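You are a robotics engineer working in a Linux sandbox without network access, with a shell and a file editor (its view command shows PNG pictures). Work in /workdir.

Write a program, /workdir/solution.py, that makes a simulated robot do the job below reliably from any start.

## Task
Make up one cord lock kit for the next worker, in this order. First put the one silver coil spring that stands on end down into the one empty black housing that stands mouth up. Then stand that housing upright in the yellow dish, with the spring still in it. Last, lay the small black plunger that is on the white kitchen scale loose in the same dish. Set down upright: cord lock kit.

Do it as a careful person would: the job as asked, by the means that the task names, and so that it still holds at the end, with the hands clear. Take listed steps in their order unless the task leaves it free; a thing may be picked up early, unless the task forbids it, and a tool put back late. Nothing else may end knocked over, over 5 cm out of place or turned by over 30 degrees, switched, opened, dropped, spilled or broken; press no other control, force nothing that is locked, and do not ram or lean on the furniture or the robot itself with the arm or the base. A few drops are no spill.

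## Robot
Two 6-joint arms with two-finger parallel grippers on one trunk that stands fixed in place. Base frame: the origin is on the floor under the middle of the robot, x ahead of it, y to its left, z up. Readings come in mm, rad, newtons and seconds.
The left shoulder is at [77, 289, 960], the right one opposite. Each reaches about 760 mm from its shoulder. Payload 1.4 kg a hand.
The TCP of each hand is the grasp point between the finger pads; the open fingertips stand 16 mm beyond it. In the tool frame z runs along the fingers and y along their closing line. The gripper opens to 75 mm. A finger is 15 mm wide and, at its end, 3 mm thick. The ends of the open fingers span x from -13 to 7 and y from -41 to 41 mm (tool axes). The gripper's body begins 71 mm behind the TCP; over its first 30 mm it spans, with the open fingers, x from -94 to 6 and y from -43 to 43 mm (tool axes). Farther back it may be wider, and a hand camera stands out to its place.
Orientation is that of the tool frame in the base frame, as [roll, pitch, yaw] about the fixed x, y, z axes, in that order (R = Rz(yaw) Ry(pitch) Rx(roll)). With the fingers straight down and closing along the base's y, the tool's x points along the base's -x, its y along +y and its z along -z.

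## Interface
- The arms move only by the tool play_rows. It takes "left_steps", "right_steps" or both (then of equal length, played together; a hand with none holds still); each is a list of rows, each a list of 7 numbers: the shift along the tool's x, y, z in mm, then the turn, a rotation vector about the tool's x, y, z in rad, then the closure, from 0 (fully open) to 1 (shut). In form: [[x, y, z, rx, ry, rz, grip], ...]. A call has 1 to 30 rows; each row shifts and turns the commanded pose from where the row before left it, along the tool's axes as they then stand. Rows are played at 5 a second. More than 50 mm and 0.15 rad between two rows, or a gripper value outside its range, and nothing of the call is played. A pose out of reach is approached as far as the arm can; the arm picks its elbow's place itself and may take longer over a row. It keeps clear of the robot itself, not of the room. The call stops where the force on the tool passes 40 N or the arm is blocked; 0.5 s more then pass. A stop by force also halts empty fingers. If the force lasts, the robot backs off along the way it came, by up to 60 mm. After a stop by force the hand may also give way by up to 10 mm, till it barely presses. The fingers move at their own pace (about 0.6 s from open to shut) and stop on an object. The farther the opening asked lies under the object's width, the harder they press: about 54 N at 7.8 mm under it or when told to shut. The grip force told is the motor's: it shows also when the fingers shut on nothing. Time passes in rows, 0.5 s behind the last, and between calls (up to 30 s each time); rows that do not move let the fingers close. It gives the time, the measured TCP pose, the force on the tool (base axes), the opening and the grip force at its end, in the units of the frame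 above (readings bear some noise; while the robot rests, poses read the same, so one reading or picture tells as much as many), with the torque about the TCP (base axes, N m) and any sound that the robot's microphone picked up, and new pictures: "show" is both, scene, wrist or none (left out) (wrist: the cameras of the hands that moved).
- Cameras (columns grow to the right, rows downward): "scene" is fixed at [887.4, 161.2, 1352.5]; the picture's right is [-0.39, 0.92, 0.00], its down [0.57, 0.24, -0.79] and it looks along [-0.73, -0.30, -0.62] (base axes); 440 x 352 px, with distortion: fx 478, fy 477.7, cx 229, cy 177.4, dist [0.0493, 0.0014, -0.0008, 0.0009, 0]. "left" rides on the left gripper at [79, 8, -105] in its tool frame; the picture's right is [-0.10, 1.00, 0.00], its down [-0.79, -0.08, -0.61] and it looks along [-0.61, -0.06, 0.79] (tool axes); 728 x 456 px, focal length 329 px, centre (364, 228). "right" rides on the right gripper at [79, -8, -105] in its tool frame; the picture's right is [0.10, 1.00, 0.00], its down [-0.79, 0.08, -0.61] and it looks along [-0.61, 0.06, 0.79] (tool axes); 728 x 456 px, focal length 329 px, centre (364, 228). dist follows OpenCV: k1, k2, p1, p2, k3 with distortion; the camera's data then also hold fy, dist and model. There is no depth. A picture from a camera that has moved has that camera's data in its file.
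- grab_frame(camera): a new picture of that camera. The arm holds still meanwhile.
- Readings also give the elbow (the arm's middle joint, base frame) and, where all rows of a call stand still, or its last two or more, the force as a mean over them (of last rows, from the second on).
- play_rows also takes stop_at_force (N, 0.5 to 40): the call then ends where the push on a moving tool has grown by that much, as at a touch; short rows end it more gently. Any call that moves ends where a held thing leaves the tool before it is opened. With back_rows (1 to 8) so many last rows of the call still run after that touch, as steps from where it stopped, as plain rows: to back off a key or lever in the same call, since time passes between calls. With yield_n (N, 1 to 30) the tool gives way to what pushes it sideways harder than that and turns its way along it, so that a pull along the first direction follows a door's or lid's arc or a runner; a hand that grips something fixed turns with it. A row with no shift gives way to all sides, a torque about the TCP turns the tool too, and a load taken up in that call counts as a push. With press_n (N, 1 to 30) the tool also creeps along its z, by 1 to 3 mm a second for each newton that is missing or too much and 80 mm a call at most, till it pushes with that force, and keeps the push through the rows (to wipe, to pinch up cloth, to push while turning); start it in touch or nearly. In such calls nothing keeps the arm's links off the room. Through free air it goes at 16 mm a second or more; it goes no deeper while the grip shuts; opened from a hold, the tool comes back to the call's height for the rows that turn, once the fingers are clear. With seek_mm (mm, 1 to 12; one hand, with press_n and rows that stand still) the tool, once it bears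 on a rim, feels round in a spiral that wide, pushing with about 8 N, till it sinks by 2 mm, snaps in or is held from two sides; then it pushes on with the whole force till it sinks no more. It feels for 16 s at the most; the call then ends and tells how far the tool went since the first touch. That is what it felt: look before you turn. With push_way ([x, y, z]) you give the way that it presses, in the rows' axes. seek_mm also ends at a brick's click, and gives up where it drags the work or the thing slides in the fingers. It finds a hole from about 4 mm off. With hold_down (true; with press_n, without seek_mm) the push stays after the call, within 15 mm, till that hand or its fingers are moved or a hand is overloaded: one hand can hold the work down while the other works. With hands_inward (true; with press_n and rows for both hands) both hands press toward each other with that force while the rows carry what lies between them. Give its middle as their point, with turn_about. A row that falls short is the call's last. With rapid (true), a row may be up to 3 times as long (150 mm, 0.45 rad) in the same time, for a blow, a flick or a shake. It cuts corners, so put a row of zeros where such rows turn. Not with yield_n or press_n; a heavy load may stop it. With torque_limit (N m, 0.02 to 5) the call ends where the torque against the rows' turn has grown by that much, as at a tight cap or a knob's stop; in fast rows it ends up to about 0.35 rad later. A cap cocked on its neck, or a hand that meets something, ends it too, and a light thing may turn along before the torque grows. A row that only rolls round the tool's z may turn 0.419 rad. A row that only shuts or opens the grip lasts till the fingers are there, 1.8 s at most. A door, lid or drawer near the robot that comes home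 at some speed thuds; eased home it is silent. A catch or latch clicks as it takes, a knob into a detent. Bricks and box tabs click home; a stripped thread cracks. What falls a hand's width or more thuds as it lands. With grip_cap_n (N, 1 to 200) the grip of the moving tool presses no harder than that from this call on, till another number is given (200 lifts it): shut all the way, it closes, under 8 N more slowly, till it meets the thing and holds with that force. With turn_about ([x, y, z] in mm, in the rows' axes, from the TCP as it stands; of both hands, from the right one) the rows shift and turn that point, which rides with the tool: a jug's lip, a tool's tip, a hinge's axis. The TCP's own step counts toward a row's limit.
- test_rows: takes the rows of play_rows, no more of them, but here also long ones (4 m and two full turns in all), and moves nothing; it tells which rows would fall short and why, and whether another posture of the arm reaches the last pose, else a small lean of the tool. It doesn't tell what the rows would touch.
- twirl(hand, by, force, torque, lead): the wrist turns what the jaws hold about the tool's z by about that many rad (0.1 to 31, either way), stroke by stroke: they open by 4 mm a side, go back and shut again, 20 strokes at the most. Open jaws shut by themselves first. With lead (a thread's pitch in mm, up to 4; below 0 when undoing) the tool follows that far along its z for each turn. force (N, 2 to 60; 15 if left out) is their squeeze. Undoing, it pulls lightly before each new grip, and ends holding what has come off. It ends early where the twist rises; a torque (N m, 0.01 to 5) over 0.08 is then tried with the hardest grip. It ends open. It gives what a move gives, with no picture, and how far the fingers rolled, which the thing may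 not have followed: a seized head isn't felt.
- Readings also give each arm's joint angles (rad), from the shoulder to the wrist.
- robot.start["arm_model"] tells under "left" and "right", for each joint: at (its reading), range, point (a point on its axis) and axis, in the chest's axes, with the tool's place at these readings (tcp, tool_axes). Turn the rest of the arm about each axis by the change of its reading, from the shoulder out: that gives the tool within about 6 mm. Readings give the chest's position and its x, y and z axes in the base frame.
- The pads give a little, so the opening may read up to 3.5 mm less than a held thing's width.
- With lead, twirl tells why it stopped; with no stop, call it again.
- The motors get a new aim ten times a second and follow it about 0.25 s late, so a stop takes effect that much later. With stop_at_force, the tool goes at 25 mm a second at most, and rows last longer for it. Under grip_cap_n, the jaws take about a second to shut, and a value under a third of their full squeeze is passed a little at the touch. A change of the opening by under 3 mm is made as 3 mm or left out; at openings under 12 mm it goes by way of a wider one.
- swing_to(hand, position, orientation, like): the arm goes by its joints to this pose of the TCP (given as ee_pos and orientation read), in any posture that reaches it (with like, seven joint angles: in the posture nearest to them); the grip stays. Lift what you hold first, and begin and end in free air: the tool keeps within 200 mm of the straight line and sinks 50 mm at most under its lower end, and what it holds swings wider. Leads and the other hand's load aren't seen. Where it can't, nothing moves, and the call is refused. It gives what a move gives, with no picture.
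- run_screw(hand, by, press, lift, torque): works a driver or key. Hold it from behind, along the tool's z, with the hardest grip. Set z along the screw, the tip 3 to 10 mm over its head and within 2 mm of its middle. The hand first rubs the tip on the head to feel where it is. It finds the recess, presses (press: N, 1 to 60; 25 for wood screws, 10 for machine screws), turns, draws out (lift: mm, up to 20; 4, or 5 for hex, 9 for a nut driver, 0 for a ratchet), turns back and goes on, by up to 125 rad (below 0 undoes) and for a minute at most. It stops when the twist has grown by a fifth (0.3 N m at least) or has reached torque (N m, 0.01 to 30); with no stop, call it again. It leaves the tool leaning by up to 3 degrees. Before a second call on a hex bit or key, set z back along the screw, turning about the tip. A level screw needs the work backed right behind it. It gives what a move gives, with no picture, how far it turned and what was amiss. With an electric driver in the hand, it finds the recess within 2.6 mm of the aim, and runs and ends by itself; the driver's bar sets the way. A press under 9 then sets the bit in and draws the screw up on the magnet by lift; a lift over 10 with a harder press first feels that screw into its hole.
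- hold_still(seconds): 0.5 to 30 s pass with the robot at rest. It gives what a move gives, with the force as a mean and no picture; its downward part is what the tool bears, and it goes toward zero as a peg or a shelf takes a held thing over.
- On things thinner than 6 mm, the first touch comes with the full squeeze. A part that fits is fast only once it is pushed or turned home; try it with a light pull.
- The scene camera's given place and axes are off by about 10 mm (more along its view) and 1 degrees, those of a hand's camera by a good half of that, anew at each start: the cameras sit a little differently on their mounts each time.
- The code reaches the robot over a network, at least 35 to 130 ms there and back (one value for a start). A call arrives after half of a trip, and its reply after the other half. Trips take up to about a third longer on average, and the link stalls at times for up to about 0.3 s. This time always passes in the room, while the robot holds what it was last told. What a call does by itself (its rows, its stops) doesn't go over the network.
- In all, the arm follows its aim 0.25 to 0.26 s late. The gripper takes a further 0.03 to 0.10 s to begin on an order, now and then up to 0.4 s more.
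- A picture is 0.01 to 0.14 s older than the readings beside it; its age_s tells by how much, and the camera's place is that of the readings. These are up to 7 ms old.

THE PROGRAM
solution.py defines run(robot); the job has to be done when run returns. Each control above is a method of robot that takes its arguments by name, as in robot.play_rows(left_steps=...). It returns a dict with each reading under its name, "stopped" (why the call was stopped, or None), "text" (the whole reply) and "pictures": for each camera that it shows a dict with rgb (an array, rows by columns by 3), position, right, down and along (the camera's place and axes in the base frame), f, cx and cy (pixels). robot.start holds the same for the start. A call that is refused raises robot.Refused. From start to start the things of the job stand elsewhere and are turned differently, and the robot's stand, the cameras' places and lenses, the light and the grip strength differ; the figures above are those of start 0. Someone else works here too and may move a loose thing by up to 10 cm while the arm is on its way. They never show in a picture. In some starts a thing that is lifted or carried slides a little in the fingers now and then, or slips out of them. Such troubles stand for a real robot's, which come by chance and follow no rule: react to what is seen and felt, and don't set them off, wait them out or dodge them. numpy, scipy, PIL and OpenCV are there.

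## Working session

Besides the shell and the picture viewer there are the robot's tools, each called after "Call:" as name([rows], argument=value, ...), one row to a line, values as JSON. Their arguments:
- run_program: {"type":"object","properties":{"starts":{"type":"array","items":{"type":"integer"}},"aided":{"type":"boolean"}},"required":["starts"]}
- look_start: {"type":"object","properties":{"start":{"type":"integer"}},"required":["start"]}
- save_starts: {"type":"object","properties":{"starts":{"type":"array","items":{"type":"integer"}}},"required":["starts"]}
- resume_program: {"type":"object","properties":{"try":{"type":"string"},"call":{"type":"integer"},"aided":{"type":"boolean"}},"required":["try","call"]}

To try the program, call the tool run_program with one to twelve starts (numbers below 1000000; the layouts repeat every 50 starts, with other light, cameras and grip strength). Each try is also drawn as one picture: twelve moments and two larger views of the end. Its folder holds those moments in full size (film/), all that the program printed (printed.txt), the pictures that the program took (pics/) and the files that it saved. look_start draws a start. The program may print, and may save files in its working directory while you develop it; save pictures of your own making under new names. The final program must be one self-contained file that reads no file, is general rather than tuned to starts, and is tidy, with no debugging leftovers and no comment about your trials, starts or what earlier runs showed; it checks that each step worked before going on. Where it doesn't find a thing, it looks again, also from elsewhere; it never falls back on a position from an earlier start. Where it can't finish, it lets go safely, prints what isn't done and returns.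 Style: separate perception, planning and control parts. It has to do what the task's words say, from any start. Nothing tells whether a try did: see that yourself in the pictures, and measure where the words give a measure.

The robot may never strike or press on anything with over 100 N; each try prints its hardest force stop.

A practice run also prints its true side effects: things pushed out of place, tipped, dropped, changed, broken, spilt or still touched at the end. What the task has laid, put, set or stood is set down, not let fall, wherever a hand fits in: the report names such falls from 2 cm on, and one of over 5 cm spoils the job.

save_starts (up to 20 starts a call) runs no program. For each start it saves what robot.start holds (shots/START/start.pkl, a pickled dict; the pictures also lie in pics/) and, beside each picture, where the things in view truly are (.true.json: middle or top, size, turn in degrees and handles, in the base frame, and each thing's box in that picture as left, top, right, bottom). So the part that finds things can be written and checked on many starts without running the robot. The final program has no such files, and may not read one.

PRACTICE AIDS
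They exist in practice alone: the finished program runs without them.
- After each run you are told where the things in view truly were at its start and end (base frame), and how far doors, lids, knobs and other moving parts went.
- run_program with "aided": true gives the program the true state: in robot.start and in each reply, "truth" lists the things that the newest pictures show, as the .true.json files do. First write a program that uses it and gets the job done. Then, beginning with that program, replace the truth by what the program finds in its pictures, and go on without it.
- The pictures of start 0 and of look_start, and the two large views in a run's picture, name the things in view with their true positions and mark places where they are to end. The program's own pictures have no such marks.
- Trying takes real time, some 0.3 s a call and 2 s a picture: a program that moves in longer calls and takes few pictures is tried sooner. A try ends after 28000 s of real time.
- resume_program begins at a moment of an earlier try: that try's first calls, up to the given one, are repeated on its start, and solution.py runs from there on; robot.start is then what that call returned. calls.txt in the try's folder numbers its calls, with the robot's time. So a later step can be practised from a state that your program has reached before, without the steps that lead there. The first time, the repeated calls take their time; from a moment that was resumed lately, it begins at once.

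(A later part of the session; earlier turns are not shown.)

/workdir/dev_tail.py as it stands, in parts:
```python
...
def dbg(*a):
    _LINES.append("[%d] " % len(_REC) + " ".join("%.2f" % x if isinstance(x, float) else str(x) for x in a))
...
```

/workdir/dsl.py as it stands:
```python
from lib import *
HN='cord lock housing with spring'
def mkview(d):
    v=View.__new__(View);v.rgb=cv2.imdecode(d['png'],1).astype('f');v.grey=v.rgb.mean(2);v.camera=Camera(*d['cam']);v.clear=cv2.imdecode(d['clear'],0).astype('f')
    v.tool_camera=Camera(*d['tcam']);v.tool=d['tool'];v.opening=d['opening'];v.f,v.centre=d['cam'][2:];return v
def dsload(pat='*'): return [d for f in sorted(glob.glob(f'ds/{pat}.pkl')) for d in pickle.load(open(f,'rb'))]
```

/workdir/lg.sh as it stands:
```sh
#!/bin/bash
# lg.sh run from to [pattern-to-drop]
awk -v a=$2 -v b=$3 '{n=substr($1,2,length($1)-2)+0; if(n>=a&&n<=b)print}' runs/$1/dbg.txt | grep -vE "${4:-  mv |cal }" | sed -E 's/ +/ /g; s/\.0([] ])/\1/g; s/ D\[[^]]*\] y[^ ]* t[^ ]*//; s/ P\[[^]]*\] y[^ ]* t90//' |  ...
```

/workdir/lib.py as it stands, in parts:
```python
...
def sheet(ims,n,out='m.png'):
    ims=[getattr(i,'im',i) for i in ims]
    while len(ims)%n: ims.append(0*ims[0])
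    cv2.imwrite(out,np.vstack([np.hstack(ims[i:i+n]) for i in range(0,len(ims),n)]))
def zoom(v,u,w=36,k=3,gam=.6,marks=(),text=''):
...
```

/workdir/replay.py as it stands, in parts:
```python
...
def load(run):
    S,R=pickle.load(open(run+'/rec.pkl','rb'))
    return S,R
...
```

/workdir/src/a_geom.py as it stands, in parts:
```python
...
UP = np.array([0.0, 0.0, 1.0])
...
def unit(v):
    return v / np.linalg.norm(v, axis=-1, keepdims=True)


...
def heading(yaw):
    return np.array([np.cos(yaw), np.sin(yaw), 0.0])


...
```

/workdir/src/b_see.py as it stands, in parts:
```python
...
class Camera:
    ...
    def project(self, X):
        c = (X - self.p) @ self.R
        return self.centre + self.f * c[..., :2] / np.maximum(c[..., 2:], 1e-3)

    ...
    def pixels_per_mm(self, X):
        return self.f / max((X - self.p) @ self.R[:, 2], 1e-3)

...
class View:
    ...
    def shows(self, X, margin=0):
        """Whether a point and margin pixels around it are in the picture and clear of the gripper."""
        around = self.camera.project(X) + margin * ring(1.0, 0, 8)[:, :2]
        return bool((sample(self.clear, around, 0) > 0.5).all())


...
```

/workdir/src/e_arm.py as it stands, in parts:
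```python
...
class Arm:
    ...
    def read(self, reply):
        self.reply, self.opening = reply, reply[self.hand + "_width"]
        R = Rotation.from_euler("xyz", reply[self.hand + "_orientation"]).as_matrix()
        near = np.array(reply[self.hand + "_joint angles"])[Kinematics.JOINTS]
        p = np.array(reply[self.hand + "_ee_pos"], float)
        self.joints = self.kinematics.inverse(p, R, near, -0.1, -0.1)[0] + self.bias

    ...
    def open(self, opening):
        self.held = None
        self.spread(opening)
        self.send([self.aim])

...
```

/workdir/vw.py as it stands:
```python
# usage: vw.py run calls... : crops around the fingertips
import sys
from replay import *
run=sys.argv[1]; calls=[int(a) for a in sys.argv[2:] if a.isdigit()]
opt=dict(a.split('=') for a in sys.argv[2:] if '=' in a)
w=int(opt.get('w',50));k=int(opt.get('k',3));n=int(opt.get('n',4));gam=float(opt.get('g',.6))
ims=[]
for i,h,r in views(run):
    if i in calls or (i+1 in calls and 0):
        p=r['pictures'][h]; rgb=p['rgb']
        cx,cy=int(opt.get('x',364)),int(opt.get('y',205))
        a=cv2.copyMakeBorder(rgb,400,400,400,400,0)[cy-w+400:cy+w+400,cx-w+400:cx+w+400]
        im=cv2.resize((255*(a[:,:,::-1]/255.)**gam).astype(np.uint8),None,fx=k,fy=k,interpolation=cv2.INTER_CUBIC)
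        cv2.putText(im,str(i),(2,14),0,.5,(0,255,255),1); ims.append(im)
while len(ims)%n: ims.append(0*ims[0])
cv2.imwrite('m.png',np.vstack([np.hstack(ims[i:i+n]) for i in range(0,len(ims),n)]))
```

Call:
run_program(starts=[1,16,17,14,19,27,22,23], aided=true)

```text
start 1: the program ran to its end; ended at 380 s after 218 calls; force stops 0; side effects: none; picture: runs/021_start1/film.png
truly, at the start (base frame, mm): coil spring middle [468.0, -225.0, 758.0], turned -161.0 degrees; housing pocket top [393.0, -80.0, 752.0], turned -117.0 degrees; cord lock housing with spring middle [393.0, -80.0, 762.0], turned -117.0 degrees; yellow dish top [533.0, -80.0, 757.0], turned 167.0 degrees; cord lock plunger middle [481.0, 70.0, 771.0], turned 90.0 degrees; kitchen scale middle [515.0, 100.0, 759.0], turned 90.0 degrees; yellow parts dish middle [533.0, -80.0, 769.0], turned 167.0 degrees; kitchen scale tare button middle [601.0, 155.0, 769.0], slid to -0.0 (shut 0.0, open 2.0); green drinking bottle middle [715.0, 250.0, 849.0], turned 90.0 degrees
truly, at the end (base frame, mm): housing pocket top [533.0, -96.0, 759.0], turned -155.0 degrees; cord lock housing with spring middle [533.0, -96.0, 769.0], turned -155.0 degrees; yellow dish top [533.0, -80.0, 757.0], turned 167.0 degrees; cord lock plunger middle [517.0, -67.0, 760.0], turned 105.0 degrees; kitchen scale middle [515.0, 100.0, 759.0], turned 90.0 degrees
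truly, parts that move: kitchen scale tare button slides from 0 (shut) to 2 (open) mm: -0 at the start, -0 to -0 on the way, -0 at the end

start 16: the program ran to its end; ended at 337 s after 203 calls; force stops 0; side effects: none; picture: runs/021_start16/film.png
truly, at the start (base frame, mm): coil spring middle [426.0, -119.0, 758.0], turned -59.0 degrees; housing pocket top [559.0, -20.0, 752.0], turned 90.0 degrees; cord lock housing with spring middle [559.0, -20.0, 762.0], turned 90.0 degrees; yellow dish top [702.0, -33.0, 757.0], turned -79.0 degrees; cord lock plunger middle [545.0, 120.0, 771.0], turned 90.0 degrees; kitchen scale middle [579.0, 150.0, 759.0], turned 90.0 degrees; yellow parts dish middle [702.0, -33.0, 769.0], turned -79.0 degrees
truly, at the end (base frame, mm): coil spring middle [657.0, -63.0, 779.0], turned -68.0 degrees; housing pocket top [658.0, -62.0, 759.0], turned 22.0 degrees; cord lock housing with spring middle [658.0, -62.0, 769.0], turned 22.0 degrees; yellow dish top [664.0, -42.0, 757.0], turned -72.0 degrees; cord lock plunger middle [545.0, 120.0, 771.0], turned 90.0 degrees; cord lock housing middle [615.0, 527.0, 756.0], turned 79.0 degrees; cord lock plunger middle [606.0, 555.0, 753.0], turned 119.0 degrees; cord lock plunger middle [630.0, 509.0, 753.0], turned 169.0 degrees; cord lock housing middle [640.0, 490.0, 756.0], turned 119.0 degrees; kitchen scale middle [579.0, 150.0, 759.0], turned 90.0 degrees; cord lock plunger middle [624.0, 551.0, 759.0], turned -11.0 degrees; cord lock plunger middle [608.0, 576.0, 755.0], turned 146.0 degrees; cord lock plunger middle [639.0, 539.0, 759.0], turned -151.0 degrees; cord lock plunger middle [643.0, 521.0, 753.0], turned 29.0 degrees; cord lock housing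 middle [665.0, 480.0, 756.0], turned 46.0 degrees
truly, parts that move: kitchen scale tare button slides from 0 (shut) to 2 (open) mm: -0 at the start, -0 to -0 on the way, -0 at the end
201 the housing was not found
Not done: the housing was not found

start 17: the program ran to its end; ended at 526 s after 291 calls; force stops 1, the hardest at 40 N; side effects: none; picture: runs/021_start17/film.png
truly, at the start (base frame, mm): coil spring middle [429.0, -93.0, 758.0], turned -10.0 degrees; housing pocket top [431.0, -64.0, 752.0], turned 102.0 degrees; cord lock housing with spring middle [431.0, -64.0, 762.0], turned 102.0 degrees; yellow dish top [727.0, 67.0, 757.0], turned 101.0 degrees; cord lock plunger middle [458.0, 170.0, 771.0], turned 90.0 degrees; kitchen scale middle [492.0, 200.0, 759.0], turned 90.0 degrees; kitchen scale tare button middle [578.0, 255.0, 769.0], slid to -0.0 (shut 0.0, open 2.0)
truly, at the end (base frame, mm): housing pocket top [669.0, 75.0, 759.0], turned -19.0 degrees; cord lock housing with spring middle [669.0, 75.0, 769.0], turned -19.0 degrees; yellow dish top [690.0, 83.0, 757.0], turned 101.0 degrees; cord lock plunger middle [466.0, 167.0, 771.0], turned 91.0 degrees; kitchen scale middle [492.0, 200.0, 759.0], turned 90.0 degrees; kitchen scale tare button middle [578.0, 255.0, 769.0], slid to -0.0 (shut 0.0, open 2.0)
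truly, parts that move: kitchen scale tare button slides from 0 (shut) to 2 (open) mm: -0 at the start, -0 to -0 on the way, -0 at the end
194 the left arm was stopped: stopped in row 6 (left hand): the force on the tool passed its limit at 40 N (the readings are from after the stop); the commanded pose is now the measured one
226 no spot in the dish is in reach
268 the housing is no longer where it was
289 the housing was not found
Not done: the housing was not found

start 14: the program ran to its end; ended at 395 s after 237 calls; force stops 0; side effects: none; picture: runs/021_start14/film.png
truly, at the start (base frame, mm): coil spring middle [458.0, -169.0, 758.0], turned -61.0 degrees; housing pocket top [446.0, -63.0, 752.0], turned 61.0 degrees; cord lock housing with spring middle [446.0, -63.0, 762.0], turned 61.0 degrees; yellow dish top [718.0, -25.0, 757.0], turned -168.0 degrees; cord lock plunger middle [561.0, 120.0, 771.0], turned 90.0 degrees; kitchen scale middle [595.0, 150.0, 759.0], turned 90.0 degrees
truly, at the end (base frame, mm): housing pocket top [682.0, -60.0, 759.0], turned 23.0 degrees; cord lock housing with spring middle [682.0, -60.0, 769.0], turned 23.0 degrees; yellow dish top [685.0, -40.0, 757.0], turned -170.0 degrees; cord lock plunger middle [663.0, -62.0, 760.0], turned 64.0 degrees
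truly, parts that move: kitchen scale tare button slides from 0 (shut) to 2 (open) mm: -0 at the start, -0 to -0 on the way, -0 at the end
213 the right arm was stopped: stopped in row 30 (right hand): the held thing left the tool; the commanded pose is now the measured one
235 the plunger was not found
Not done: the plunger was not found

start 19: the program ran to its end; ended at 515 s after 292 calls; force stops 0; side effects: none; picture: runs/021_start19/film.png
truly, at the start (base frame, mm): coil spring middle [402.0, -263.0, 758.0], turned 117.0 degrees; housing pocket top [429.0, -17.0, 752.0], turned 169.0 degrees; cord lock housing with spring middle [429.0, -17.0, 762.0], turned 169.0 degrees; yellow dish top [652.0, -78.0, 757.0], turned -152.0 degrees; cord lock plunger middle [490.0, 70.0, 771.0], turned 90.0 degrees; kitchen scale middle [524.0, 100.0, 759.0], turned 90.0 degrees; kitchen scale tare button middle [610.0, 155.0, 769.0], slid to -0.0 (shut 0.0, open 2.0); yellow parts dish middle [652.0, -78.0, 769.0], turned -152.0 degrees; bottle cap middle [724.0, 250.0, 940.0], turned 90.0 degrees
truly, at the end (base frame, mm): coil spring middle [399.0, -263.0, 758.0], turned 116.0 degrees; housing pocket top [345.0, 50.0, 760.0], turned -39.0 degrees; cord lock housing with spring middle [352.0, 44.0, 760.0], turned -39.0 degrees; yellow dish top [652.0, -78.0, 757.0], turned -152.0 degrees; cord lock plunger middle [490.0, 70.0, 771.0], turned 90.0 degrees; kitchen scale middle [524.0, 100.0, 759.0], turned 90.0 degrees
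truly, parts that move: kitchen scale tare button slides from 0 (shut) to 2 (open) mm: -0 at the start, -0 to -0 on the way, -0 at the end
178 the housing doesn't stay in view
222 the housing is no longer where it was
289 the housing was not found
Not done: the housing was not found

start 27: the program ran to its end; ended at 350 s after 209 calls; force stops 0; side effects: none; picture: runs/021_start27/film.png
truly, at the start (base frame, mm): coil spring middle [441.0, -146.0, 758.0], turned 164.0 degrees; housing pocket top [471.0, -29.0, 752.0], turned -103.0 degrees; cord lock housing with spring middle [471.0, -29.0, 762.0], turned -103.0 degrees; yellow dish top [689.0, -172.0, 757.0], turned 172.0 degrees; cord lock plunger middle [590.0, 70.0, 771.0], turned 90.0 degrees; kitchen scale middle [624.0, 100.0, 759.0], turned 90.0 degrees; yellow parts dish middle [689.0, -172.0, 769.0], turned 172.0 degrees; kitchen scale tare button middle [710.0, 155.0, 769.0], slid to -0.0 (shut 0.0, open 2.0)
truly, at the end (base frame, mm): coil spring middle [680.0, -191.0, 765.0], turned 115.0 degrees; housing pocket top [689.0, -189.0, 765.0], turned -169.0 degrees; cord lock housing with spring middle [680.0, -191.0, 767.0], turned -169.0 degrees; yellow dish top [689.0, -172.0, 757.0], turned 172.0 degrees; cord lock plunger middle [590.0, 70.0, 771.0], turned 90.0 degrees
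truly, parts that move: kitchen scale tare button slides from 0 (shut) to 2 (open) mm: -0 at the start, -0 to -0 on the way, -0 at the end
128 the housing is no longer where it was
207 the housing was not found
Not done: the housing was not found

start 22: the program ran to its end; ended at 311 s after 174 calls; force stops 0; side effects: none; picture: runs/021_start22/film.png
truly, at the start (base frame, mm): coil spring middle [511.0, -130.0, 758.0], turned 90.0 degrees; housing pocket top [425.0, -85.0, 752.0], turned 152.0 degrees; cord lock housing with spring middle [425.0, -85.0, 762.0], turned 152.0 degrees; yellow dish top [669.0, -76.0, 757.0], turned -22.0 degrees; cord lock plunger middle [547.0, 70.0, 771.0], turned 90.0 degrees; kitchen scale middle [581.0, 100.0, 759.0], turned 90.0 degrees; yellow parts dish middle [669.0, -76.0, 769.0], turned -22.0 degrees
truly, at the end (base frame, mm): housing pocket top [668.0, -92.0, 759.0], turned -161.0 degrees; cord lock housing with spring middle [668.0, -92.0, 769.0], turned -161.0 degrees; yellow dish top [669.0, -76.0, 757.0], turned -22.0 degrees; cord lock plunger middle [547.0, 70.0, 771.0], turned 90.0 degrees; cord lock housing middle [615.0, 477.0, 756.0], turned 79.0 degrees; cord lock plunger middle [606.0, 505.0, 753.0], turned 119.0 degrees; cord lock plunger middle [608.0, 526.0, 755.0], turned 146.0 degrees; cord lock plunger middle [624.0, 501.0, 759.0], turned -11.0 degrees; cord lock plunger middle [630.0, 459.0, 753.0], turned 169.0 degrees; cord lock plunger middle [624.0, 501.0, 753.0], turned -74.0 degrees; cord lock housing middle [640.0, 440.0, 756.0], turned 119.0 degrees; cord lock plunger middle [639.0, 489.0, 759.0], turned -151.0 degrees; cord lock plunger middle [627.0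, 517.0, 753.0], turned -99.0 degrees; cord lock plunger middle [618.0, 543.0, 753.0], turned 60.0 degrees; cord lock plunger middle [643.0, 471.0, 753.0], turned 29.0 degrees; cord lock housing middle [661.0, 459.0, 756.0], turned -17.0 degrees
truly, parts that move: kitchen scale tare button slides from 0 (shut) to 2 (open) mm: -0 at the start, -0 to -0 on the way, -0 at the end
172 the housing was not found
Not done: the housing was not found

start 23: the program ran to its end; ended at 383 s after 218 calls; force stops 0; side effects: none; picture: runs/021_start23/film.png
truly, at the start (base frame, mm): coil spring middle [364.0, -119.0, 758.0], turned 72.0 degrees; housing pocket top [383.0, 52.0, 752.0], turned 62.0 degrees; cord lock housing with spring middle [383.0, 52.0, 762.0], turned 62.0 degrees; yellow dish top [492.0, 8.0, 757.0], turned -146.0 degrees; cord lock plunger middle [405.0, 170.0, 771.0], turned 90.0 degrees; kitchen scale middle [439.0, 200.0, 759.0], turned 90.0 degrees; kitchen scale tare button middle [525.0, 255.0, 769.0], slid to -0.0 (shut 0.0, open 2.0); yellow parts dish middle [492.0, 8.0, 769.0], turned -146.0 degrees; bottle cap middle [639.0, 350.0, 940.0], turned 90.0 degrees; green drinking bottle middle [639.0, 350.0, 849.0], turned 90.0 degrees; hand brush middle [739.0, -90.0, 789.0], turned -180.0 degrees
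truly, at the end (base frame, mm): coil spring middle [495.0, -7.0, 768.0], turned 76.0 degrees; housing pocket top [495.0, -7.0, 759.0], turned 34.0 degrees; cord lock housing with spring middle [495.0, -7.0, 769.0], turned 34.0 degrees; yellow dish top [492.0, 8.0, 757.0], turned -146.0 degrees; cord lock plunger middle [475.0, 27.0, 760.0], turned 35.0 degrees; kitchen scale middle [439.0, 200.0, 759.0], turned 90.0 degrees
truly, parts that move: kitchen scale tare button slides from 0 (shut) to 2 (open) mm: -0 at the start, -0 to -0 on the way, -0 at the end
```

```bash
cd /workdir; ./lg.sh runs/../021_start16 60 203 | sed 's/ glint/ g/' | cut -c1-120 | head -120
```

```text
awk: fatal: cannot open file `runs/runs/../021_start16/dbg.txt' for reading: No such file or directory
```

```bash
cd /workdir && ./lg.sh 021_start16 75 203 | sed 's/ glint/ g/' | cut -c1-110 | paste -d'|' - - 
```

```text
[75] truth S[ 426 -119 803] y-63 t0 H[405 -62 762] y33 t0|[77] see housing [-0.3 0.7 0] 32 0.78 g 0.51
[79] slide -2.29|[79] mouth (array([ 0.5, -0.4, 0]), 25)
[79] aim [-0.9 -1 11.1]|[79] truth S[405 -61 793] y-55 t0 H[405 -62 762] y33 t0
[81] slide -2.28|[81] mouth (array([ 0.2, 0.3, -0]), 20)
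[81] aim [-0.3 -0.4 7.1]|[81] truth S[406 -61 789] y-55 t0 H[405 -62 762] y33 t0
[83] slide -2.49|[83] mouth (array([ 0.1, -0.3, -0]), 21)
[83] aim [ 0.4 -0.2 7.2]|[83] truth S[406 -61 790] y-55 t0 H[405 -62 762] y33 t0
[85] slide -2.49|[85] mouth (array([-0.3, 0.2, -0]), 23)
[85] aim [ 0.5 -0.1 7.3]|[85] truth S[406 -61 790] y-55 t0 H[405 -62 762] y33 t0
[87] mouth None|[87] aim [ 0.4 -0.4 -3.9]
[87] truth S[406 -61 779] y-55 t0 H[405 -62 762] y33 t0|[89] mouth None
[89] aim [ 1.4 -0 -6.7]|[89] truth S[407 -61 776] y-55 t2 H[405 -62 762] y33 t0
[91] truth S[404 -63 772] y-56 t27 H[405 -62 762] y33 t0|[94] see housing [-0.1 -1.3 0] 32 0.66 g 3.12
[96] see housing [-0 3 0] 26 0.51 g 4.52|[98] see housing [ 0.8 -2.4 0] 34 0.68 g 3.34
[100] see dish [ 15.7 -23.4 1.9] 0 0|[102] see dish [-2.2 -0 0.6] 0 0
[102] PULL right [-38.3 -14.7 0]|[104] see dish [-2.3 1.7 1.9] 0 0
[106] see dish [ 0.1 -1.2 1.1] 0 0|[108] truth S[404 -63 772] y-56 t27 H[405 -62 762] y33 t0
[110] truth S[404 -63 772] y-56 t27 H[405 -62 762] y33 t0|[110] 10.20
[112] truth S[404 -63 772] y-56 t27 H[405 -62 762] y33 t0|[117] see dish [-1.4 3.6 1.5] 0 0
[119] see dish [-0.9 -0.3 0.5] 0 0|[119] truth S[404 -63 772] y-56 t27 H[405 -62 762] y33 t0
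[119] left 1.80|[121] see housing [-0.8 -0.3 0] 32 0.67 g 3.25
[123] see housing [1.1 2.1 0] 26 0.52 g 4.95|[125] see dish [-2.2 -1.2 1.1] 0 0
[127] see dish [-0.8 0.1 0.9] 0 0|[127] HOUSING right [42 -0.4]
[129] see housing [-0.8 -0 0] 34 0.68 g 3.22|[131] see housing [0.8 1.3 0] 30 0.48 g 5.41
[134] see housing [0.9 0.3 4.6] 32 0.50 g 3.23|[136] see housing [ 0 -0.9 -2.7] 32 0.53 g 3.03
[138] see housing [ 0.3 -0.1 1] 32 0.46 g 1.81|[140] see housing [0.9 0.4 5.4] 32 0.49 g 1.15
[140] take housing miss [1.6 0.1 3.9]|[142] see housing [0.1 0.3 1.5] 32 0.49 g 1.05
[142] take housing miss [0.2 0.1 1.3]|[143] gripped housing 10.90 24.80 [ 9.6 0 20.1]
[145] truth S[404 -64 818] y-57 t27 H[405 -63 808] y33 t0|[146] truth S[656 -60 825] y-68 t26 H[657 -59 815] y22 t0
[147] see dish [ 1.2 -0.2 1.4] 0 0|[150] set [1.7 0.5 7]
[150] set [1.7 0.5 7]|[151] truth S[657 -63 779] y-68 t26 H[658 -62 769] y22 t0
[153] truth S[657 -63 779] y-68 t26 H[658 -62 769] y22 t0|[157] see housing [-0.2 -2.5 0] 20 0.62 g 5.21
[159] see housing [1 2.5 0] 26 0.42 g 2.79|[161] see housing [-2.3 -0.5 0] 172 0.52 g 4.68
[163] see housing [ 1.7 -0.5 0] 22 0.61 g 5.18|[192] see housing NOT FOUND 0.21
[194] see housing NOT FOUND 0.17|[201] TROUBLE the housing was not found
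[202] truth S[657 -63 779] y-68 t26 H[658 -62 769] y22 t0|
```

```bash
cd /workdir && ./lg.sh 021_start22 120 203 | sed 's/ glint/ g/' | cut -c1-110 | paste -d'|' - - ; echo; ./lg.sh 021_start27 110 203 | sed 's/ glint/ g/' | cut -c1-110 | paste -d'|' - - 
```

```text
[121] see housing [0.1 0.3 1] 32 0.52 g 1.31|[123] see housing [0.3 1.4 4.2] 32 0.58 g 2.03
[125] see housing [-0.4 0.8 0.6] 32 0.43 g 1.94|[125] take housing miss [-0.7 1 0.7]
[127] see housing [-0.3 0.3 -0] 32 0.53 g 1.67|[127] take housing miss [-1.6 0.5 0.2]
[129] see housing [ 0.6 -1 -0.3] 32 0.53 g 2.04|[129] take housing miss [-1.5 -1.3 -0.2]
[131] gripped housing 11.00 19.60 [ 9.7 0 21.2]|[133] truth S[422 -85 816] y49 t25 H[424 -84 805] y-149 t0
[134] truth S[664 -92 822] y38 t24 H[665 -92 812] y-160 t1|[135] see dish [-0.6 -1.5 1.7] 0 0
[138] set [1.7 1.5 4.2]|[138] set [1.7 1.5 4.2]
[139] truth S[667 -93 783] y38 t25 H[668 -92 773] y-161 t0|[141] truth S[667 -93 779] y38 t26 H[668 -92 769] y-161 t0
[145] see housing [5.2 0.7 0] 24 0.60 g 3.38|[147] see housing [-1 -1.6 0] 28 0.48 g 2.59
[149] see housing [-0.3 2.1 0] 6 0.50 g 2.80|[151] see housing [ 0.5 -1.1 0] 24 0.66 g 3.42
[156] see housing NOT FOUND 0.10|[158] see housing NOT FOUND 0.08
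[163] see housing NOT FOUND 0.24|[165] see housing NOT FOUND 0.25
[172] TROUBLE the housing was not found|[173] truth H[668 -92 769] y-161 t0

[110] see housing [-0.9 0.1 0] 166 0.45 g 4.85|[112] see housing [1.7 2 0] 24 0.49 g 4.77
[114] see housing NOT FOUND 0.36|[116] see housing [-1.7 -0.1 0] 14 0.51 g 5.11
[119] see housing [ 1.1 -2.1 1.3] 19 0.52 g 3.13|[122] see housing [0.1 0.1 0.4] 19 0.45 g 2.43
[124] see housing [0.2 1.7 4.6] 19 0.50 g 2.14|[126] see housing [-0.8 0 -4.1] 19 0.46 g 1.08
[126] take housing miss [-1.5 0.3 -3.4]|[128] see housing [47.8 14.5 0] 36 0.45 g 4.14
[128] TROUBLE the housing is no longer where it was|[129] truth S[ 473 -211 771] y145 t7 H[ 477 -208 762] y-173 t32
[132] see housing NOT FOUND 0.05|[134] see housing [-33.8 -10.4 0] 14 0.44 g 4.59
[136] see housing NOT FOUND 0.36|[138] see housing [-3.9 -0.6 0] 12 0.49 g 5.57
[140] see dish [-0.7 -0.2 -0.2] 0 0|[142] see dish [-0.6 -0.4 0.1] 0 0
[142] HOUSING right [42 1]|[144] see housing [-2.5 -2.1 0] 172 0.46 g 5.08
[146] see housing [2.3 0.5 0] 46 0.45 g 4.85|[148] see housing NOT FOUND 0.38
[150] see housing [-0.9 1 0] 10 0.44 g 4.51|[155] see housing [6.3 3.5 0] 12 0.50 g 4.93
[157] see housing [1.5 0.8 0] 22 0.51 g 4.77|[159] see housing NOT FOUND 0.39
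[161] see housing [-0.2 0.5 0] 12 0.42 g 4.24|[164] see housing [ 0.6 -2.2 -0.9] 16 0.44 g 3.76
[167] see housing [-2.1 0.8 0] 14 0.43 g 1.62|[169] see housing [ 0.2 -0.9 -0.5] 15 0.47 g 3.12
[171] see housing [-1.4 0.7 -6.2] 15 0.46 g 1.81|[171] take housing miss [-1.9 0.5 -4.7]
[173] see housing [-0.3 0.2 -1.2] 16 0.49 g 2.35|[173] take housing miss [ 1.3 0.3 -1]
[174] gripped housing 11.30 20.20 [10.5 0 22.4]|[176] truth S[ 475 -210 807] y139 t44 H[ 476 -209 809] y-167 t47
[177] truth S[ 684 -188 827] y134 t45 H[ 685 -188 829] y-172 t48|[178] see dish [ 0.1 -0.2 -3.5] 0 0
[181] set [0.3 0.2 2.7]|[182] set [ 0.2 0.1 -0.3]
[183] set [ 0.7 0 -2.4]|[183] set [ 0.7 0 -2.4]
[184] truth S[ 685 -190 771] y135 t44 H[ 686 -190 773] y-171 t48|[186] truth S[ 680 -191 765] y115 t75 H[ 680 -191 767] y-169 t79
[190] see housing [-4.6 -1.8 0] 14 0.51 g 1.08|[192] see housing [-0.3 -5.6 -0] 113 0.48 g 0.94
[194] see housing [-2.7 10.8 -0] 90 0.42 g 1.15|[196] see housing [ 2.9 -8.5 0] 13 0.51 g 0.91
```

```bash
cd /workdir && ./lg.sh 021_start19 40 292 | sed 's/ glint/ g/' | cut -c1-100 | paste -d'|' - - - | head -70
```

```text
[42] see housing [ 0.1 -0.7 0] 169 0.84 g 0.22|[44] see housing [0.2 0.2 0] 169 0.86 g 0.15|[46] see housing [ 0.3 -0 0] 170 0.74 g 0.17
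[46] take housing miss [ 1.1 -0.2 1.2]|[47] gripped housing 11.70 9.20 [-1.1 -0 23.8]|[49] truth S[ 402 -263 758] y117 t0 H[430 -16 805] y169 t0
[53] set [1.2 2.1 2.2]|[54] set [1.4 2 2]|[54] set [1.4 2 2]
[55] truth S[ 402 -263 758] y117 t0 H[341 37 762] y-129 t1|[57] truth S[ 402 -263 758] y117 t0 H[341 36 762] y-129 t0|[61] see housing [ 1.6 -2.6 0] 51 0.74 g 0.39
[63] see housing [-1 3.2 0] 51 0.64 g 0.65|[65] see housing [-0.9 -3.4 0] 51 0.78 g 0.46|[65] SPRING right [ 0 -0.4]
[68] see spring [-0.6 1.2 -0] 0 0.22|[71] see spring [ 0.3 -1 -0] 0 0.14|[73] see spring [-0.1 -0.5 -0] 0 0.15
[75] see spring [-0.6 -0.6 -0] 0 0.17|[75] take spring miss [-1.8 -0.7 -0.8]|[77] see spring [0.3 0.2 0] 0 0.13
[77] take spring miss [-0.5 0.2 0.1]|[78] gripped spring 5.30 12.80 [ 1 0 26.4]|[80] truth S[ 401 -263 803] y117 t1 H[341 36 762] y-129 t0
[82] see housing [-0.9 0.8 0] 52 0.80 g 0.24|[84] slide -0.56|[84] mouth (array([1.0, 0.2, 0]), 29)
[84] aim [ 1.3 0.4 13.3]|[84] truth S[343 39 793] y162 t1 H[341 36 762] y-129 t0|[86] slide -0.56
[86] mouth (array([ 0.5, -0.3, 0]), 18)|[86] aim [-0 0.3 5.2]|[86] truth S[342 38 784] y162 t1 H[341 36 762] y-129 t0
[88] slide -0.56|[88] mouth (array([-0.4, 0.3, 0]), 17)|[88] aim [-0.2 -0.2 4.1]
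[88] truth S[342 38 783] y161 t1 H[341 36 762] y-129 t0|[90] mouth None|[90] aim [ 2.7 -0.3 -1.8]
[90] truth S[343 40 778] y161 t0 H[341 37 762] y-128 t32|[93] see housing [1.2 2.9 0] 48 0.56 g 1.03|[95] slide -0.56
[95] mouth None|[95] aim [ 1 1.1 10.7]|[95] truth S[344 40 791] y162 t1 H[341 37 762] y-128 t32
[97] slide -0.56|[97] mouth None|[97] aim [0.9 0.7 7.1]
[97] truth S[344 40 788] y162 t1 H[341 37 762] y-128 t32|[99] slide -0.56|[99] mouth None
[99] aim [0.8 0.1 6.9]|[99] truth S[343 41 787] y161 t1 H[341 37 762] y-128 t32|[102] see housing [0.3 0.3 0] 48 0.53 g 1.06
[104] slide -0.44|[104] mouth None|[104] aim [-1 -0.1 9.2]
[104] truth S[342 39 789] y162 t1 H[341 37 762] y-128 t32|[106] slide -0.55|[106] mouth None
[106] aim [-0.1 1 5.6]|[106] truth S[343 39 785] y162 t1 H[341 36 762] y-128 t32|[108] slide -0.56
[108] mouth None|[108] aim [ 0.1 -0.8 4.8]|[108] truth S[342 41 785] y161 t1 H[341 36 762] y-128 t32
[110] slide -0.56|[110] mouth None|[110] aim [0.3 0.3 6.5]
[110] truth S[343 40 787] y162 t1 H[341 36 762] y-128 t32|[112] slide -0.56|[112] mouth None
[112] aim [1.6 0.1 7.8]|[112] truth S[344 41 788] y161 t1 H[341 36 762] y-128 t32|[115] see housing [ 0.5 -0 0] 52 0.55 g 1.10
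[117] slide -0.55|[117] mouth None|[117] aim [ 2.1 0.6 14.2]
[117] truth S[345 41 794] y162 t1 H[341 36 762] y-128 t32|[119] slide -0.43|[119] mouth None
[119] aim [1.3 0.5 5.9]|[119] truth S[344 41 786] y162 t1 H[346 44 760] y-131 t79|[121] slide -0.44
[121] mouth None|[121] aim [1 0.1 5.4]|[121] truth S[344 41 785] y162 t1 H[346 44 760] y-131 t79
[124] see housing NOT FOUND 0.39|[126] see housing NOT FOUND 0.40|[128] see housing NOT FOUND 0.38
[133] see housing [3.4 4.6 0] 142 0.44 g 2.35|[135] see housing NOT FOUND 0.37|[137] see housing NOT FOUND 0.38
[139] see housing NOT FOUND 0.40|[149] see housing [-43.6 -4.1 0] 138 0.45 g 1.86|[151] see housing NOT FOUND 0.36
[153] see housing NOT FOUND 0.39|[155] see housing [1.2 3.5 0] 142 0.42 g 2.29|[157] see housing [10.2 7.8 0] 144 0.46 g 2.47
[159] see housing NOT FOUND 0.33|[161] see housing [-11.2 -10 0] 140 0.43 g 2.18|[163] see housing NOT FOUND 0.38
[165] see housing NOT FOUND 0.39|[167] see housing NOT FOUND 0.38|[172] see housing [2.8 5.2 0] 140 0.44 g 2.15
[174] see housing [5.9 4.6 0] 136 0.44 g 3.09|[176] see housing NOT FOUND 0.39|[178] see housing [-6.2 -3 0] 140 0.43 g 2.25
[178] TROUBLE the housing doesn't stay in view|[179] truth S[354 39 828] y161 t1 H[346 44 760] y-131 t79|[184] set [0.9 0.2 0.9]
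[185] set [-0.6 0 -2.2]|[186] set [-0.6 -0.1 -2.4]|[186] set [-0.6 -0.1 -2.4]
[187] truth S[ 399 -264 758] y116 t0 H[346 44 760] y-131 t79|[189] truth S[ 399 -263 758] y116 t0 H[346 44 760] y-131 t79|[193] see housing [-1.2 -1.4 0] 138 0.44 g 2.15
[195] see housing NOT FOUND 0.42|[197] see housing NOT FOUND 0.39|[199] see housing NOT FOUND 0.40
[204] see housing NOT FOUND 0.38|[206] see housing [7.2 8.8 0] 146 0.46 g 1.83|[208] see housing NOT FOUND 0.41
[210] see housing [-1.1 1.8 0] 140 0.44 g 2.18|[212] see spring [-0.2 -0.8 0] 0 0.33|[214] see spring [2.2 1.2 0] 0 0.33
[216] see spring [-2.4 0.7 0] 0 0.26|[216] TURN right [ 0 88.9] None|[219] see housing NOT FOUND 0.33
[222] see housing NOT FOUND 0.26|[222] TROUBLE the housing is no longer where it was|[223] truth S[ 399 -263 758] y116 t0 H[346 44 760] y-131 t79
[226] see housing NOT FOUND 0.41|[228] see housing [2.4 1.4 0] 136 0.44 g 2.78|[230] see housing [-6.8 -3.2 0] 136 0.42 g 2.76
[232] see spring [0.1 0.3 0] 0 0.25|[234] see spring [0.7 0.5 0] 0 0.14|[234] TURN right [ 0 -87.2] None
[237] see housing [2.3 0.1 0] 142 0.43 g 3.27|[240] see housing [2.8 0.4 0] 146 0.42 g 4.15|[242] see housing NOT FOUND 0.22
[244] see housing NOT FOUND 0.28|[244] take housing miss [ 0.7 1.1 -0.1]|[246] see housing NOT FOUND 0.24
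[246] take housing miss [ 0.4 1.4 -0.5]|[248] see housing NOT FOUND 0.32|[248] take housing miss [ 0.1 1 -0.5]
[250] gripped housing 24.10 10.30 [ 0.2 0 24.4]|[254] set [0.2 1.8 0.9]|[255] set [-0.1 1.5 -0.5]
[256] set [ 0.3 1.3 -0.7]|[256] set [ 0.3 1.3 -0.7]|[257] truth S[ 399 -263 758] y116 t0 H[354 46 760] y-74 t92
[259] truth S[ 399 -263 758] y116 t0 H[354 46 760] y-74 t92|[263] see housing NOT FOUND 0.40|[265] see housing NOT FOUND 0.41
[270] see housing NOT FOUND 0.40|[272] see housing [0.8 7.7 0] 48 0.46 g 2.54|[274] see housing NOT FOUND 0.40
[276] see housing NOT FOUND 0.38|[287] see housing NOT FOUND 0.39|[289] see housing NOT FOUND 0.12
[289] TROUBLE the housing was not found|[290] truth S[ 399 -263 758] y116 t0 H[352 44 760] y-39 t92|
```

```bash
cd /workdir && for s in 22 27 1 17 14 23; do echo == $s; awk '/gripped spring/{f=1} /see dish/{f=0} f' runs/021_start$s/dbg.txt | grep -vE "  mv |cal |slide|mouth" | sed -E 's/ +/ /g; s/\.0([] ])/\1/g; s/ D\[[^]]*\] y[^ ]* t[^ ]*//; s/ P\[[^]]*\] y[^ ]* t90//; s/^\[[0-9]*\] truth//' | cut -c1-70 | paste -d'|' - - | tail -9; done
```

```text
== 22
 S[426 -83 789] y50 t1 H[424 -84 762] y-149 t0|[88] aim [ 1.1 -0.6 6.1]
 S[426 -83 787] y50 t1 H[424 -84 762] y-149 t0|[90] aim [ 1.2 -0.2 5.6]
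 S[426 -83 787] y50 t1 H[424 -84 762] y-149 t0|[92] aim [ 0.3 -0.7 6.2]
 S[425 -83 787] y50 t1 H[424 -84 762] y-149 t0|[94] aim [ 0.9 -0 6.4]
 S[426 -83 787] y51 t1 H[424 -84 762] y-149 t0|[96] aim [ 0.9 -0.6 -4.1]
 S[426 -83 778] y51 t1 H[424 -84 762] y-149 t0|[98] aim [ 1.7 -0.3 -7.7]
 S[427 -83 774] y49 t4 H[425 -84 762] y-149 t3| S[424 -85 772] y51 t26 H[425 -84 762] y-149 t0
[103] see housing [ 1.5 -0.4 0] 30 0.73 glint 2.78|[105] see housing [-1 2.6 0] 28 0.59 glint 4.87
[107] see housing [ 0.7 -3.4 0] 32 0.72 glint 3.39|
== 27
[79] gripped spring 5.20 11.40 [ 0.3 0 26.6]| S[ 439 -147 803] y161 t0 H[ 473 -209 762] y-168 t0
[83] see housing [-0.4 0.2 0] 13 0.73 glint 0.64|[85] aim [-1.1 1 6.3]
 S[ 470 -211 793] y151 t1 H[ 473 -209 762] y-168 t0|[87] aim [0.1 0.5 6.9]
 S[ 471 -210 793] y151 t1 H[ 473 -209 762] y-168 t0|[89] aim [-0.6 0.2 7.2]
 S[ 470 -210 794] y150 t1 H[ 473 -209 762] y-168 t0|[91] aim [-1.1 -0.3 -3.5]
 S[ 470 -210 783] y150 t1 H[ 473 -209 762] y-168 t0|[93] aim [ 0.2 0 -7.3]
 S[ 471 -210 779] y150 t1 H[ 476 -208 763] y-173 t33| S[ 473 -211 771] y145 t7 H[ 477 -208 762] y-173 t32
[98] see housing [ 0.6 -1.6 0] 10 0.46 glint 4.94|[100] see housing [1.5 0.6 0] 16 0.45 glint 4.75
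[102] see housing NOT FOUND 0.38|[104] see housing [-1 -1.4 0] -4 0.42 glint 5.87
== 1
[78] gripped spring 5.10 11.70 [ 1.5 0 27.6]| S[ 467 -226 802] y-166 t1 H[395 -80 762] y-147 t0
[82] see housing [-0.9 0.4 0] 34 0.84 glint 0.37|[84] aim [ 0.6 -0.6 12]
 S[395 -79 793] y-144 t1 H[395 -80 762] y-147 t0|[86] aim [ 0.6 -0.5 5.8]
 S[395 -79 787] y-145 t1 H[395 -80 762] y-147 t0|[88] aim [ 0.7 -0.1 5.8]
 S[395 -80 787] y-144 t1 H[395 -80 762] y-147 t0|[90] aim [ 0.8 -0.4 -4.1]
 S[396 -80 777] y-144 t0 H[395 -80 762] y-147 t0|[92] aim [-0.6 -0.2 -8.3]
 S[394 -80 773] y-144 t1 H[394 -80 762] y-147 t0| S[394 -81 761] y-144 t0 H[394 -80 762] y-147 t0
[97] see housing [ 0.8 -0.8 0] 34 0.77 glint 2.20|[99] see housing [-1 2.2 0] 36 0.61 glint 2.51
[101] see housing [ 0.8 -2 0] 32 0.77 glint 1.82|
== 17
[74] gripped spring 5.30 12.00 [ 1 -0 25.6]| S[429 -94 802] y-8 t0 H[431 -65 762] y32 t0
[78] see housing [-1.6 1.5 0] 32 0.84 glint 0.51|[80] aim [-0.3 -0.7 12.6]
 S[431 -64 795] y21 t0 H[431 -65 762] y32 t0|[82] aim [-0.4 -0.1 5.4]
 S[431 -65 788] y21 t0 H[431 -65 762] y32 t0|[84] aim [-1.2 -0.5 -3.9]
 S[431 -65 779] y21 t0 H[431 -65 762] y32 t0|[86] aim [-0.5 -0.3 -8.2]
 S[431 -64 774] y21 t0 H[431 -65 762] y32 t0| S[431 -65 761] y21 t0 H[431 -65 762] y32 t0
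[91] see housing [ 0.7 -1.7 0] 32 0.75 glint 2.13|[93] see housing [-0.2 1.5 0] 30 0.75 glint 2.06
[95] see housing [ 1.4 -1 0] 32 0.78 glint 1.75|
== 14
[73] see housing [-1.4 1.1 0] 32 0.83 glint 0.51|[75] aim [ 0.1 0.6 11.2]
 S[447 -63 794] y-72 t1 H[446 -63 762] y31 t0|[77] aim [-0.5 0.4 2.7]
 S[446 -63 785] y-72 t1 H[446 -63 762] y31 t0|[79] aim [-0.4 0.1 2.9]
 S[446 -63 785] y-72 t1 H[446 -63 762] y31 t0|[81] aim [-0.7 0.1 -4.9]
 S[446 -63 778] y-72 t1 H[446 -63 762] y31 t0|[83] aim [ 1.5 0 -6.4]
 S[448 -62 776] y-72 t1 H[446 -62 762] y31 t1|[85] aim [ 0.2 0 -8.9]
 S[447 -62 774] y-71 t3 H[446 -63 762] y32 t0| S[445 -63 772] y-70 t24 H[446 -63 762] y32 t0
[90] see housing [ 0 -2.2 0] 34 0.71 glint 2.95|[92] see housing [0.2 4.4 0] 26 0.57 glint 5.03
[94] see housing [ 0.9 -3.7 0] 32 0.75 glint 2.85|
== 23
 S[ 422 -110 793] y69 t0 H[ 422 -109 762] y27 t0|[118] aim [1.2 1.2 7.7]
 S[ 423 -109 790] y69 t1 H[ 422 -109 762] y27 t0|[120] aim [1.8 0.1 6.8]
 S[ 423 -108 789] y69 t0 H[ 422 -109 762] y27 t0|[122] aim [-0.2 0.5 5.7]
 S[ 422 -109 788] y70 t0 H[ 422 -109 762] y27 t0|[124] aim [-0.2 -0 4.7]
 S[ 422 -109 787] y69 t0 H[ 422 -109 762] y27 t0|[126] aim [-0.3 0.4 -5]
 S[ 421 -109 778] y69 t0 H[ 422 -109 762] y27 t0|[128] aim [-0.1 0.2 -8.5]
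 S[ 422 -109 774] y69 t0 H[ 422 -109 762] y27 t0| S[ 422 -109 761] y69 t0 H[ 422 -109 762] y27 t0
[133] see housing [ 0.5 -1.8 0] 30 0.60 glint 2.26|[135] see housing [-0.5 1.7 0] 28 0.61 glint 2.23
[137] see housing [ 1.9 -0.8 0] 30 0.59 glint 2.06|
```

```bash
cd /workdir && rm -f m.png; python vw.py runs/021_start16 85 87 89 91 94 96 98 131 w=45 k=3 n=4 y=200
```

```text
(no output)
```

View /workdir/m.png

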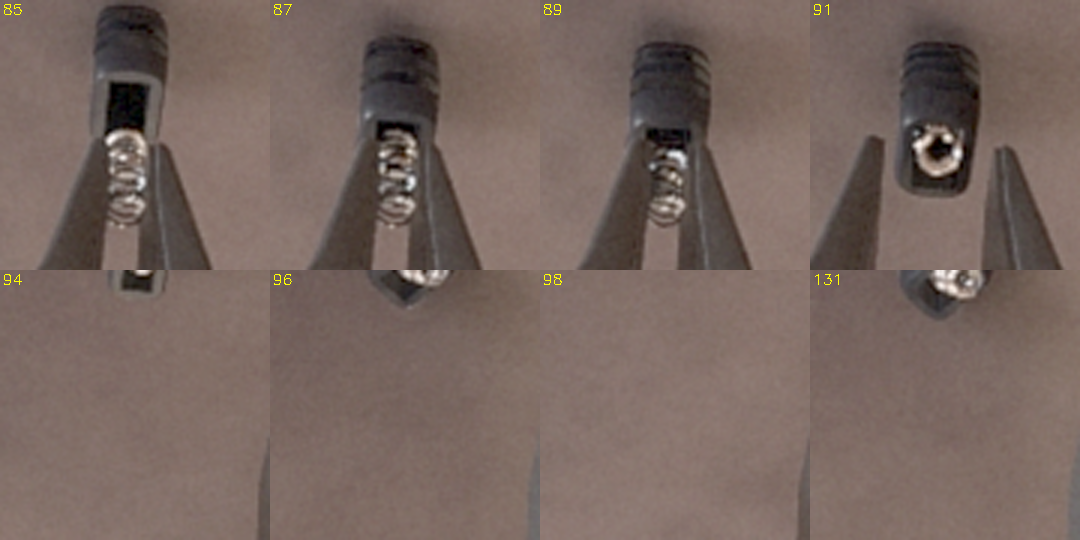

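```bash
cd /workdir && cat > t46.py <<'E'
from dsl import *
hv=pickle.load(open('hv.pkl','rb'));C=[]
for d in hv:
    if d['loaded']: continue
    v=mkview(d);top=d['place']+24*UP;r=unit(v.camera.p-top);sz=v.camera.pixels_per_mm(top)
    al=abs(unit(r*[1,1,0])@heading(d['yaw']))
    if v.shows(top,10): C.append((sz*r[2]**3*v.grey.mean(),d,al,r[2]))
C.sort(key=lambda c:-c[0]);ims=[];n={}
for s,d,al,el in C:
    n[d['run']]=n.get(d['run'],0)+1
    if n[d['run']]>2: continue
    v=mkview(d);u=v.camera.project(d['place']+22*UP)
    v.rgb=np.clip(v.rgb*3.5,0,255)
    ims.append(zoom(v,u,22,6,.6,text='%s %d %.1f %.0f'%(d['run'][5:],d['call'],al,np.degrees(np.arccos(el)))))
    if len(ims)==15:break
sheet(ims,5)
E
rm -f m.png; python t46.py
python - <<'E'
import re,glob,numpy as np
np.set_printoptions(suppress=True,precision=1,linewidth=200)
for r in sorted(glob.glob('/workdir/runs/0[12][15671]*/dbg.txt')):
    L=open(r).read().split('\n');out=[];hand='r';on=False
    for i,l in enumerate(L):
        if 'SPRING' in l: hand=l.split()[2][0];on=True
        if 'see dish' in l: on=False
        S=re.search(r'S\[([^\]]*)\] y(\S*) t(\S*)',l);H=re.search(r'H\[([^\]]*)\] y(\S*) t(\S*)',l)
        if on and S and H and H[3]!='None':
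            s=np.array(S[1].split(),float);h=np.array(H[1].split(),float);y=np.radians(float(H[2]))
            d=np.array([np.cos(y),np.sin(y)]);sh=np.array([60,-300 if hand=='r' else 300])
            if d@(h[:2]-sh)<0:d=-d
            if s[2]<782 and np.linalg.norm(s-h)<25 and float(H[3])<40: out.append('(%+.1f d%.1f t%s/%s)'%((s-h)[:2]@d,774-(s[2]-8.5),S[3],H[3]))
    if out: print(r[14:-8].ljust(12),*out[:6])
E
```

```text
015_start11  (-14.8 d2.5 t0/0) (-14.8 d17.5 t0/0) (-14.8 d17.5 t0/0)
015_start13  (+0.0 d4.5 t0/0) (+0.0 d8.5 t0/0) (+0.0 d21.5 t0/0)
015_start17  (-0.8 d3.5 t0/0) (+1.4 d7.5 t0/0) (+1.4 d21.5 t0/0)
015_start2   (-1.8 d5.5 t0/0) (+0.0 d7.5 t0/0) (-0.9 d9.5 t0/0) (-0.9 d21.5 t0/0)
015_start25  (+1.4 d5.5 t1/0) (+1.4 d21.5 t0/0)
015_start9   (-1.3 d1.5 t0/0) (-0.4 d7.5 t0/0) (-0.4 d21.5 t0/0)
016_start10  (-2.2 d3.5 t0/0) (-0.8 d7.5 t0/0) (-0.8 d21.5 t0/0)
016_start11  (+1.4 d4.5 t1/0) (+1.4 d21.5 t0/0)
016_start15  (+0.0 d3.5 t1/0) (+0.0 d8.5 t1/0) (+0.0 d21.5 t0/0)
016_start16  (+0.0 d3.5 t0/0) (-0.9 d6.5 t0/0) (-3.1 d5.5 t0/1) (-2.2 d6.5 t1/3) (-3.1 d6.5 t1/5) (-14.8 d7.5 t0/0)
016_start3   (-0.9 d3.5 t8/0) (+0.0 d7.5 t8/0) (+0.0 d21.5 t0/0)
016_start9   (+0.9 d1.5 t0/0) (+0.0 d6.5 t0/0) (+0.0 d21.5 t0/0)
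017_start1   (+4.4 d1.5 t5/13) (+2.8 d8.5 t5/17) (-1.4 d10.5 t28/1)
017_start12  (-2.7 d6.5 t1/0) (+0.9 d8.5 t1/0) (+0.9 d21.5 t0/0)
017_start16  (+6.7 d7.5 t0/36) (+6.7 d6.5 t0/36)
017_start17  (-1.4 d5.5 t0/0) (+0.8 d6.5 t0/0) (+2.2 d6.5 t0/0) (+1.4 d2.5 t0/0) (+0.0 d9.5 t3/1) (-0.8 d21.5 t0/0)
017_start5   (-0.7 d3.5 t1/0) (-0.7 d10.5 t1/0) (-1.4 d21.5 t0/0)
017_start6   (+1.3 d3.5 t0/0) (+1.4 d8.5 t0/0) (+1.4 d21.5 t0/0)
017_start7   (+0.0 d3.5 t0/0) (+1.4 d7.5 t2/0) (-1.4 d21.5 t0/0)
017_start8   (-2.2 d3.5 t0/0) (+0.0 d5.5 t0/0) (+0.0 d21.5 t0/0)
021_start1   (+0.8 d5.5 t0/0) (+0.0 d9.5 t1/0) (-0.5 d21.5 t0/0)
021_start14  (+0.0 d4.5 t1/0) (+1.7 d6.5 t1/1) (+1.4 d8.5 t3/0) (-0.8 d10.5 t24/0)
021_start16  (+1.4 d3.5 t0/0) (+2.2 d6.5 t2/0) (-1.4 d10.5 t27/0)
021_start17  (+0.0 d3.5 t0/0) (+0.5 d8.5 t0/0) (+0.0 d21.5 t0/0)
021_start19  (+3.6 d4.5 t0/32)
021_start22  (+2.2 d4.5 t1/0) (+2.2 d8.5 t4/3) (-1.4 d10.5 t26/0)
021_start23  (-0.9 d4.5 t0/0) (+0.0 d8.5 t0/0) (+0.0 d21.5 t0/0)
021_start27  (-5.2 d3.5 t1/33) (-4.3 d11.5 t7/32)
```

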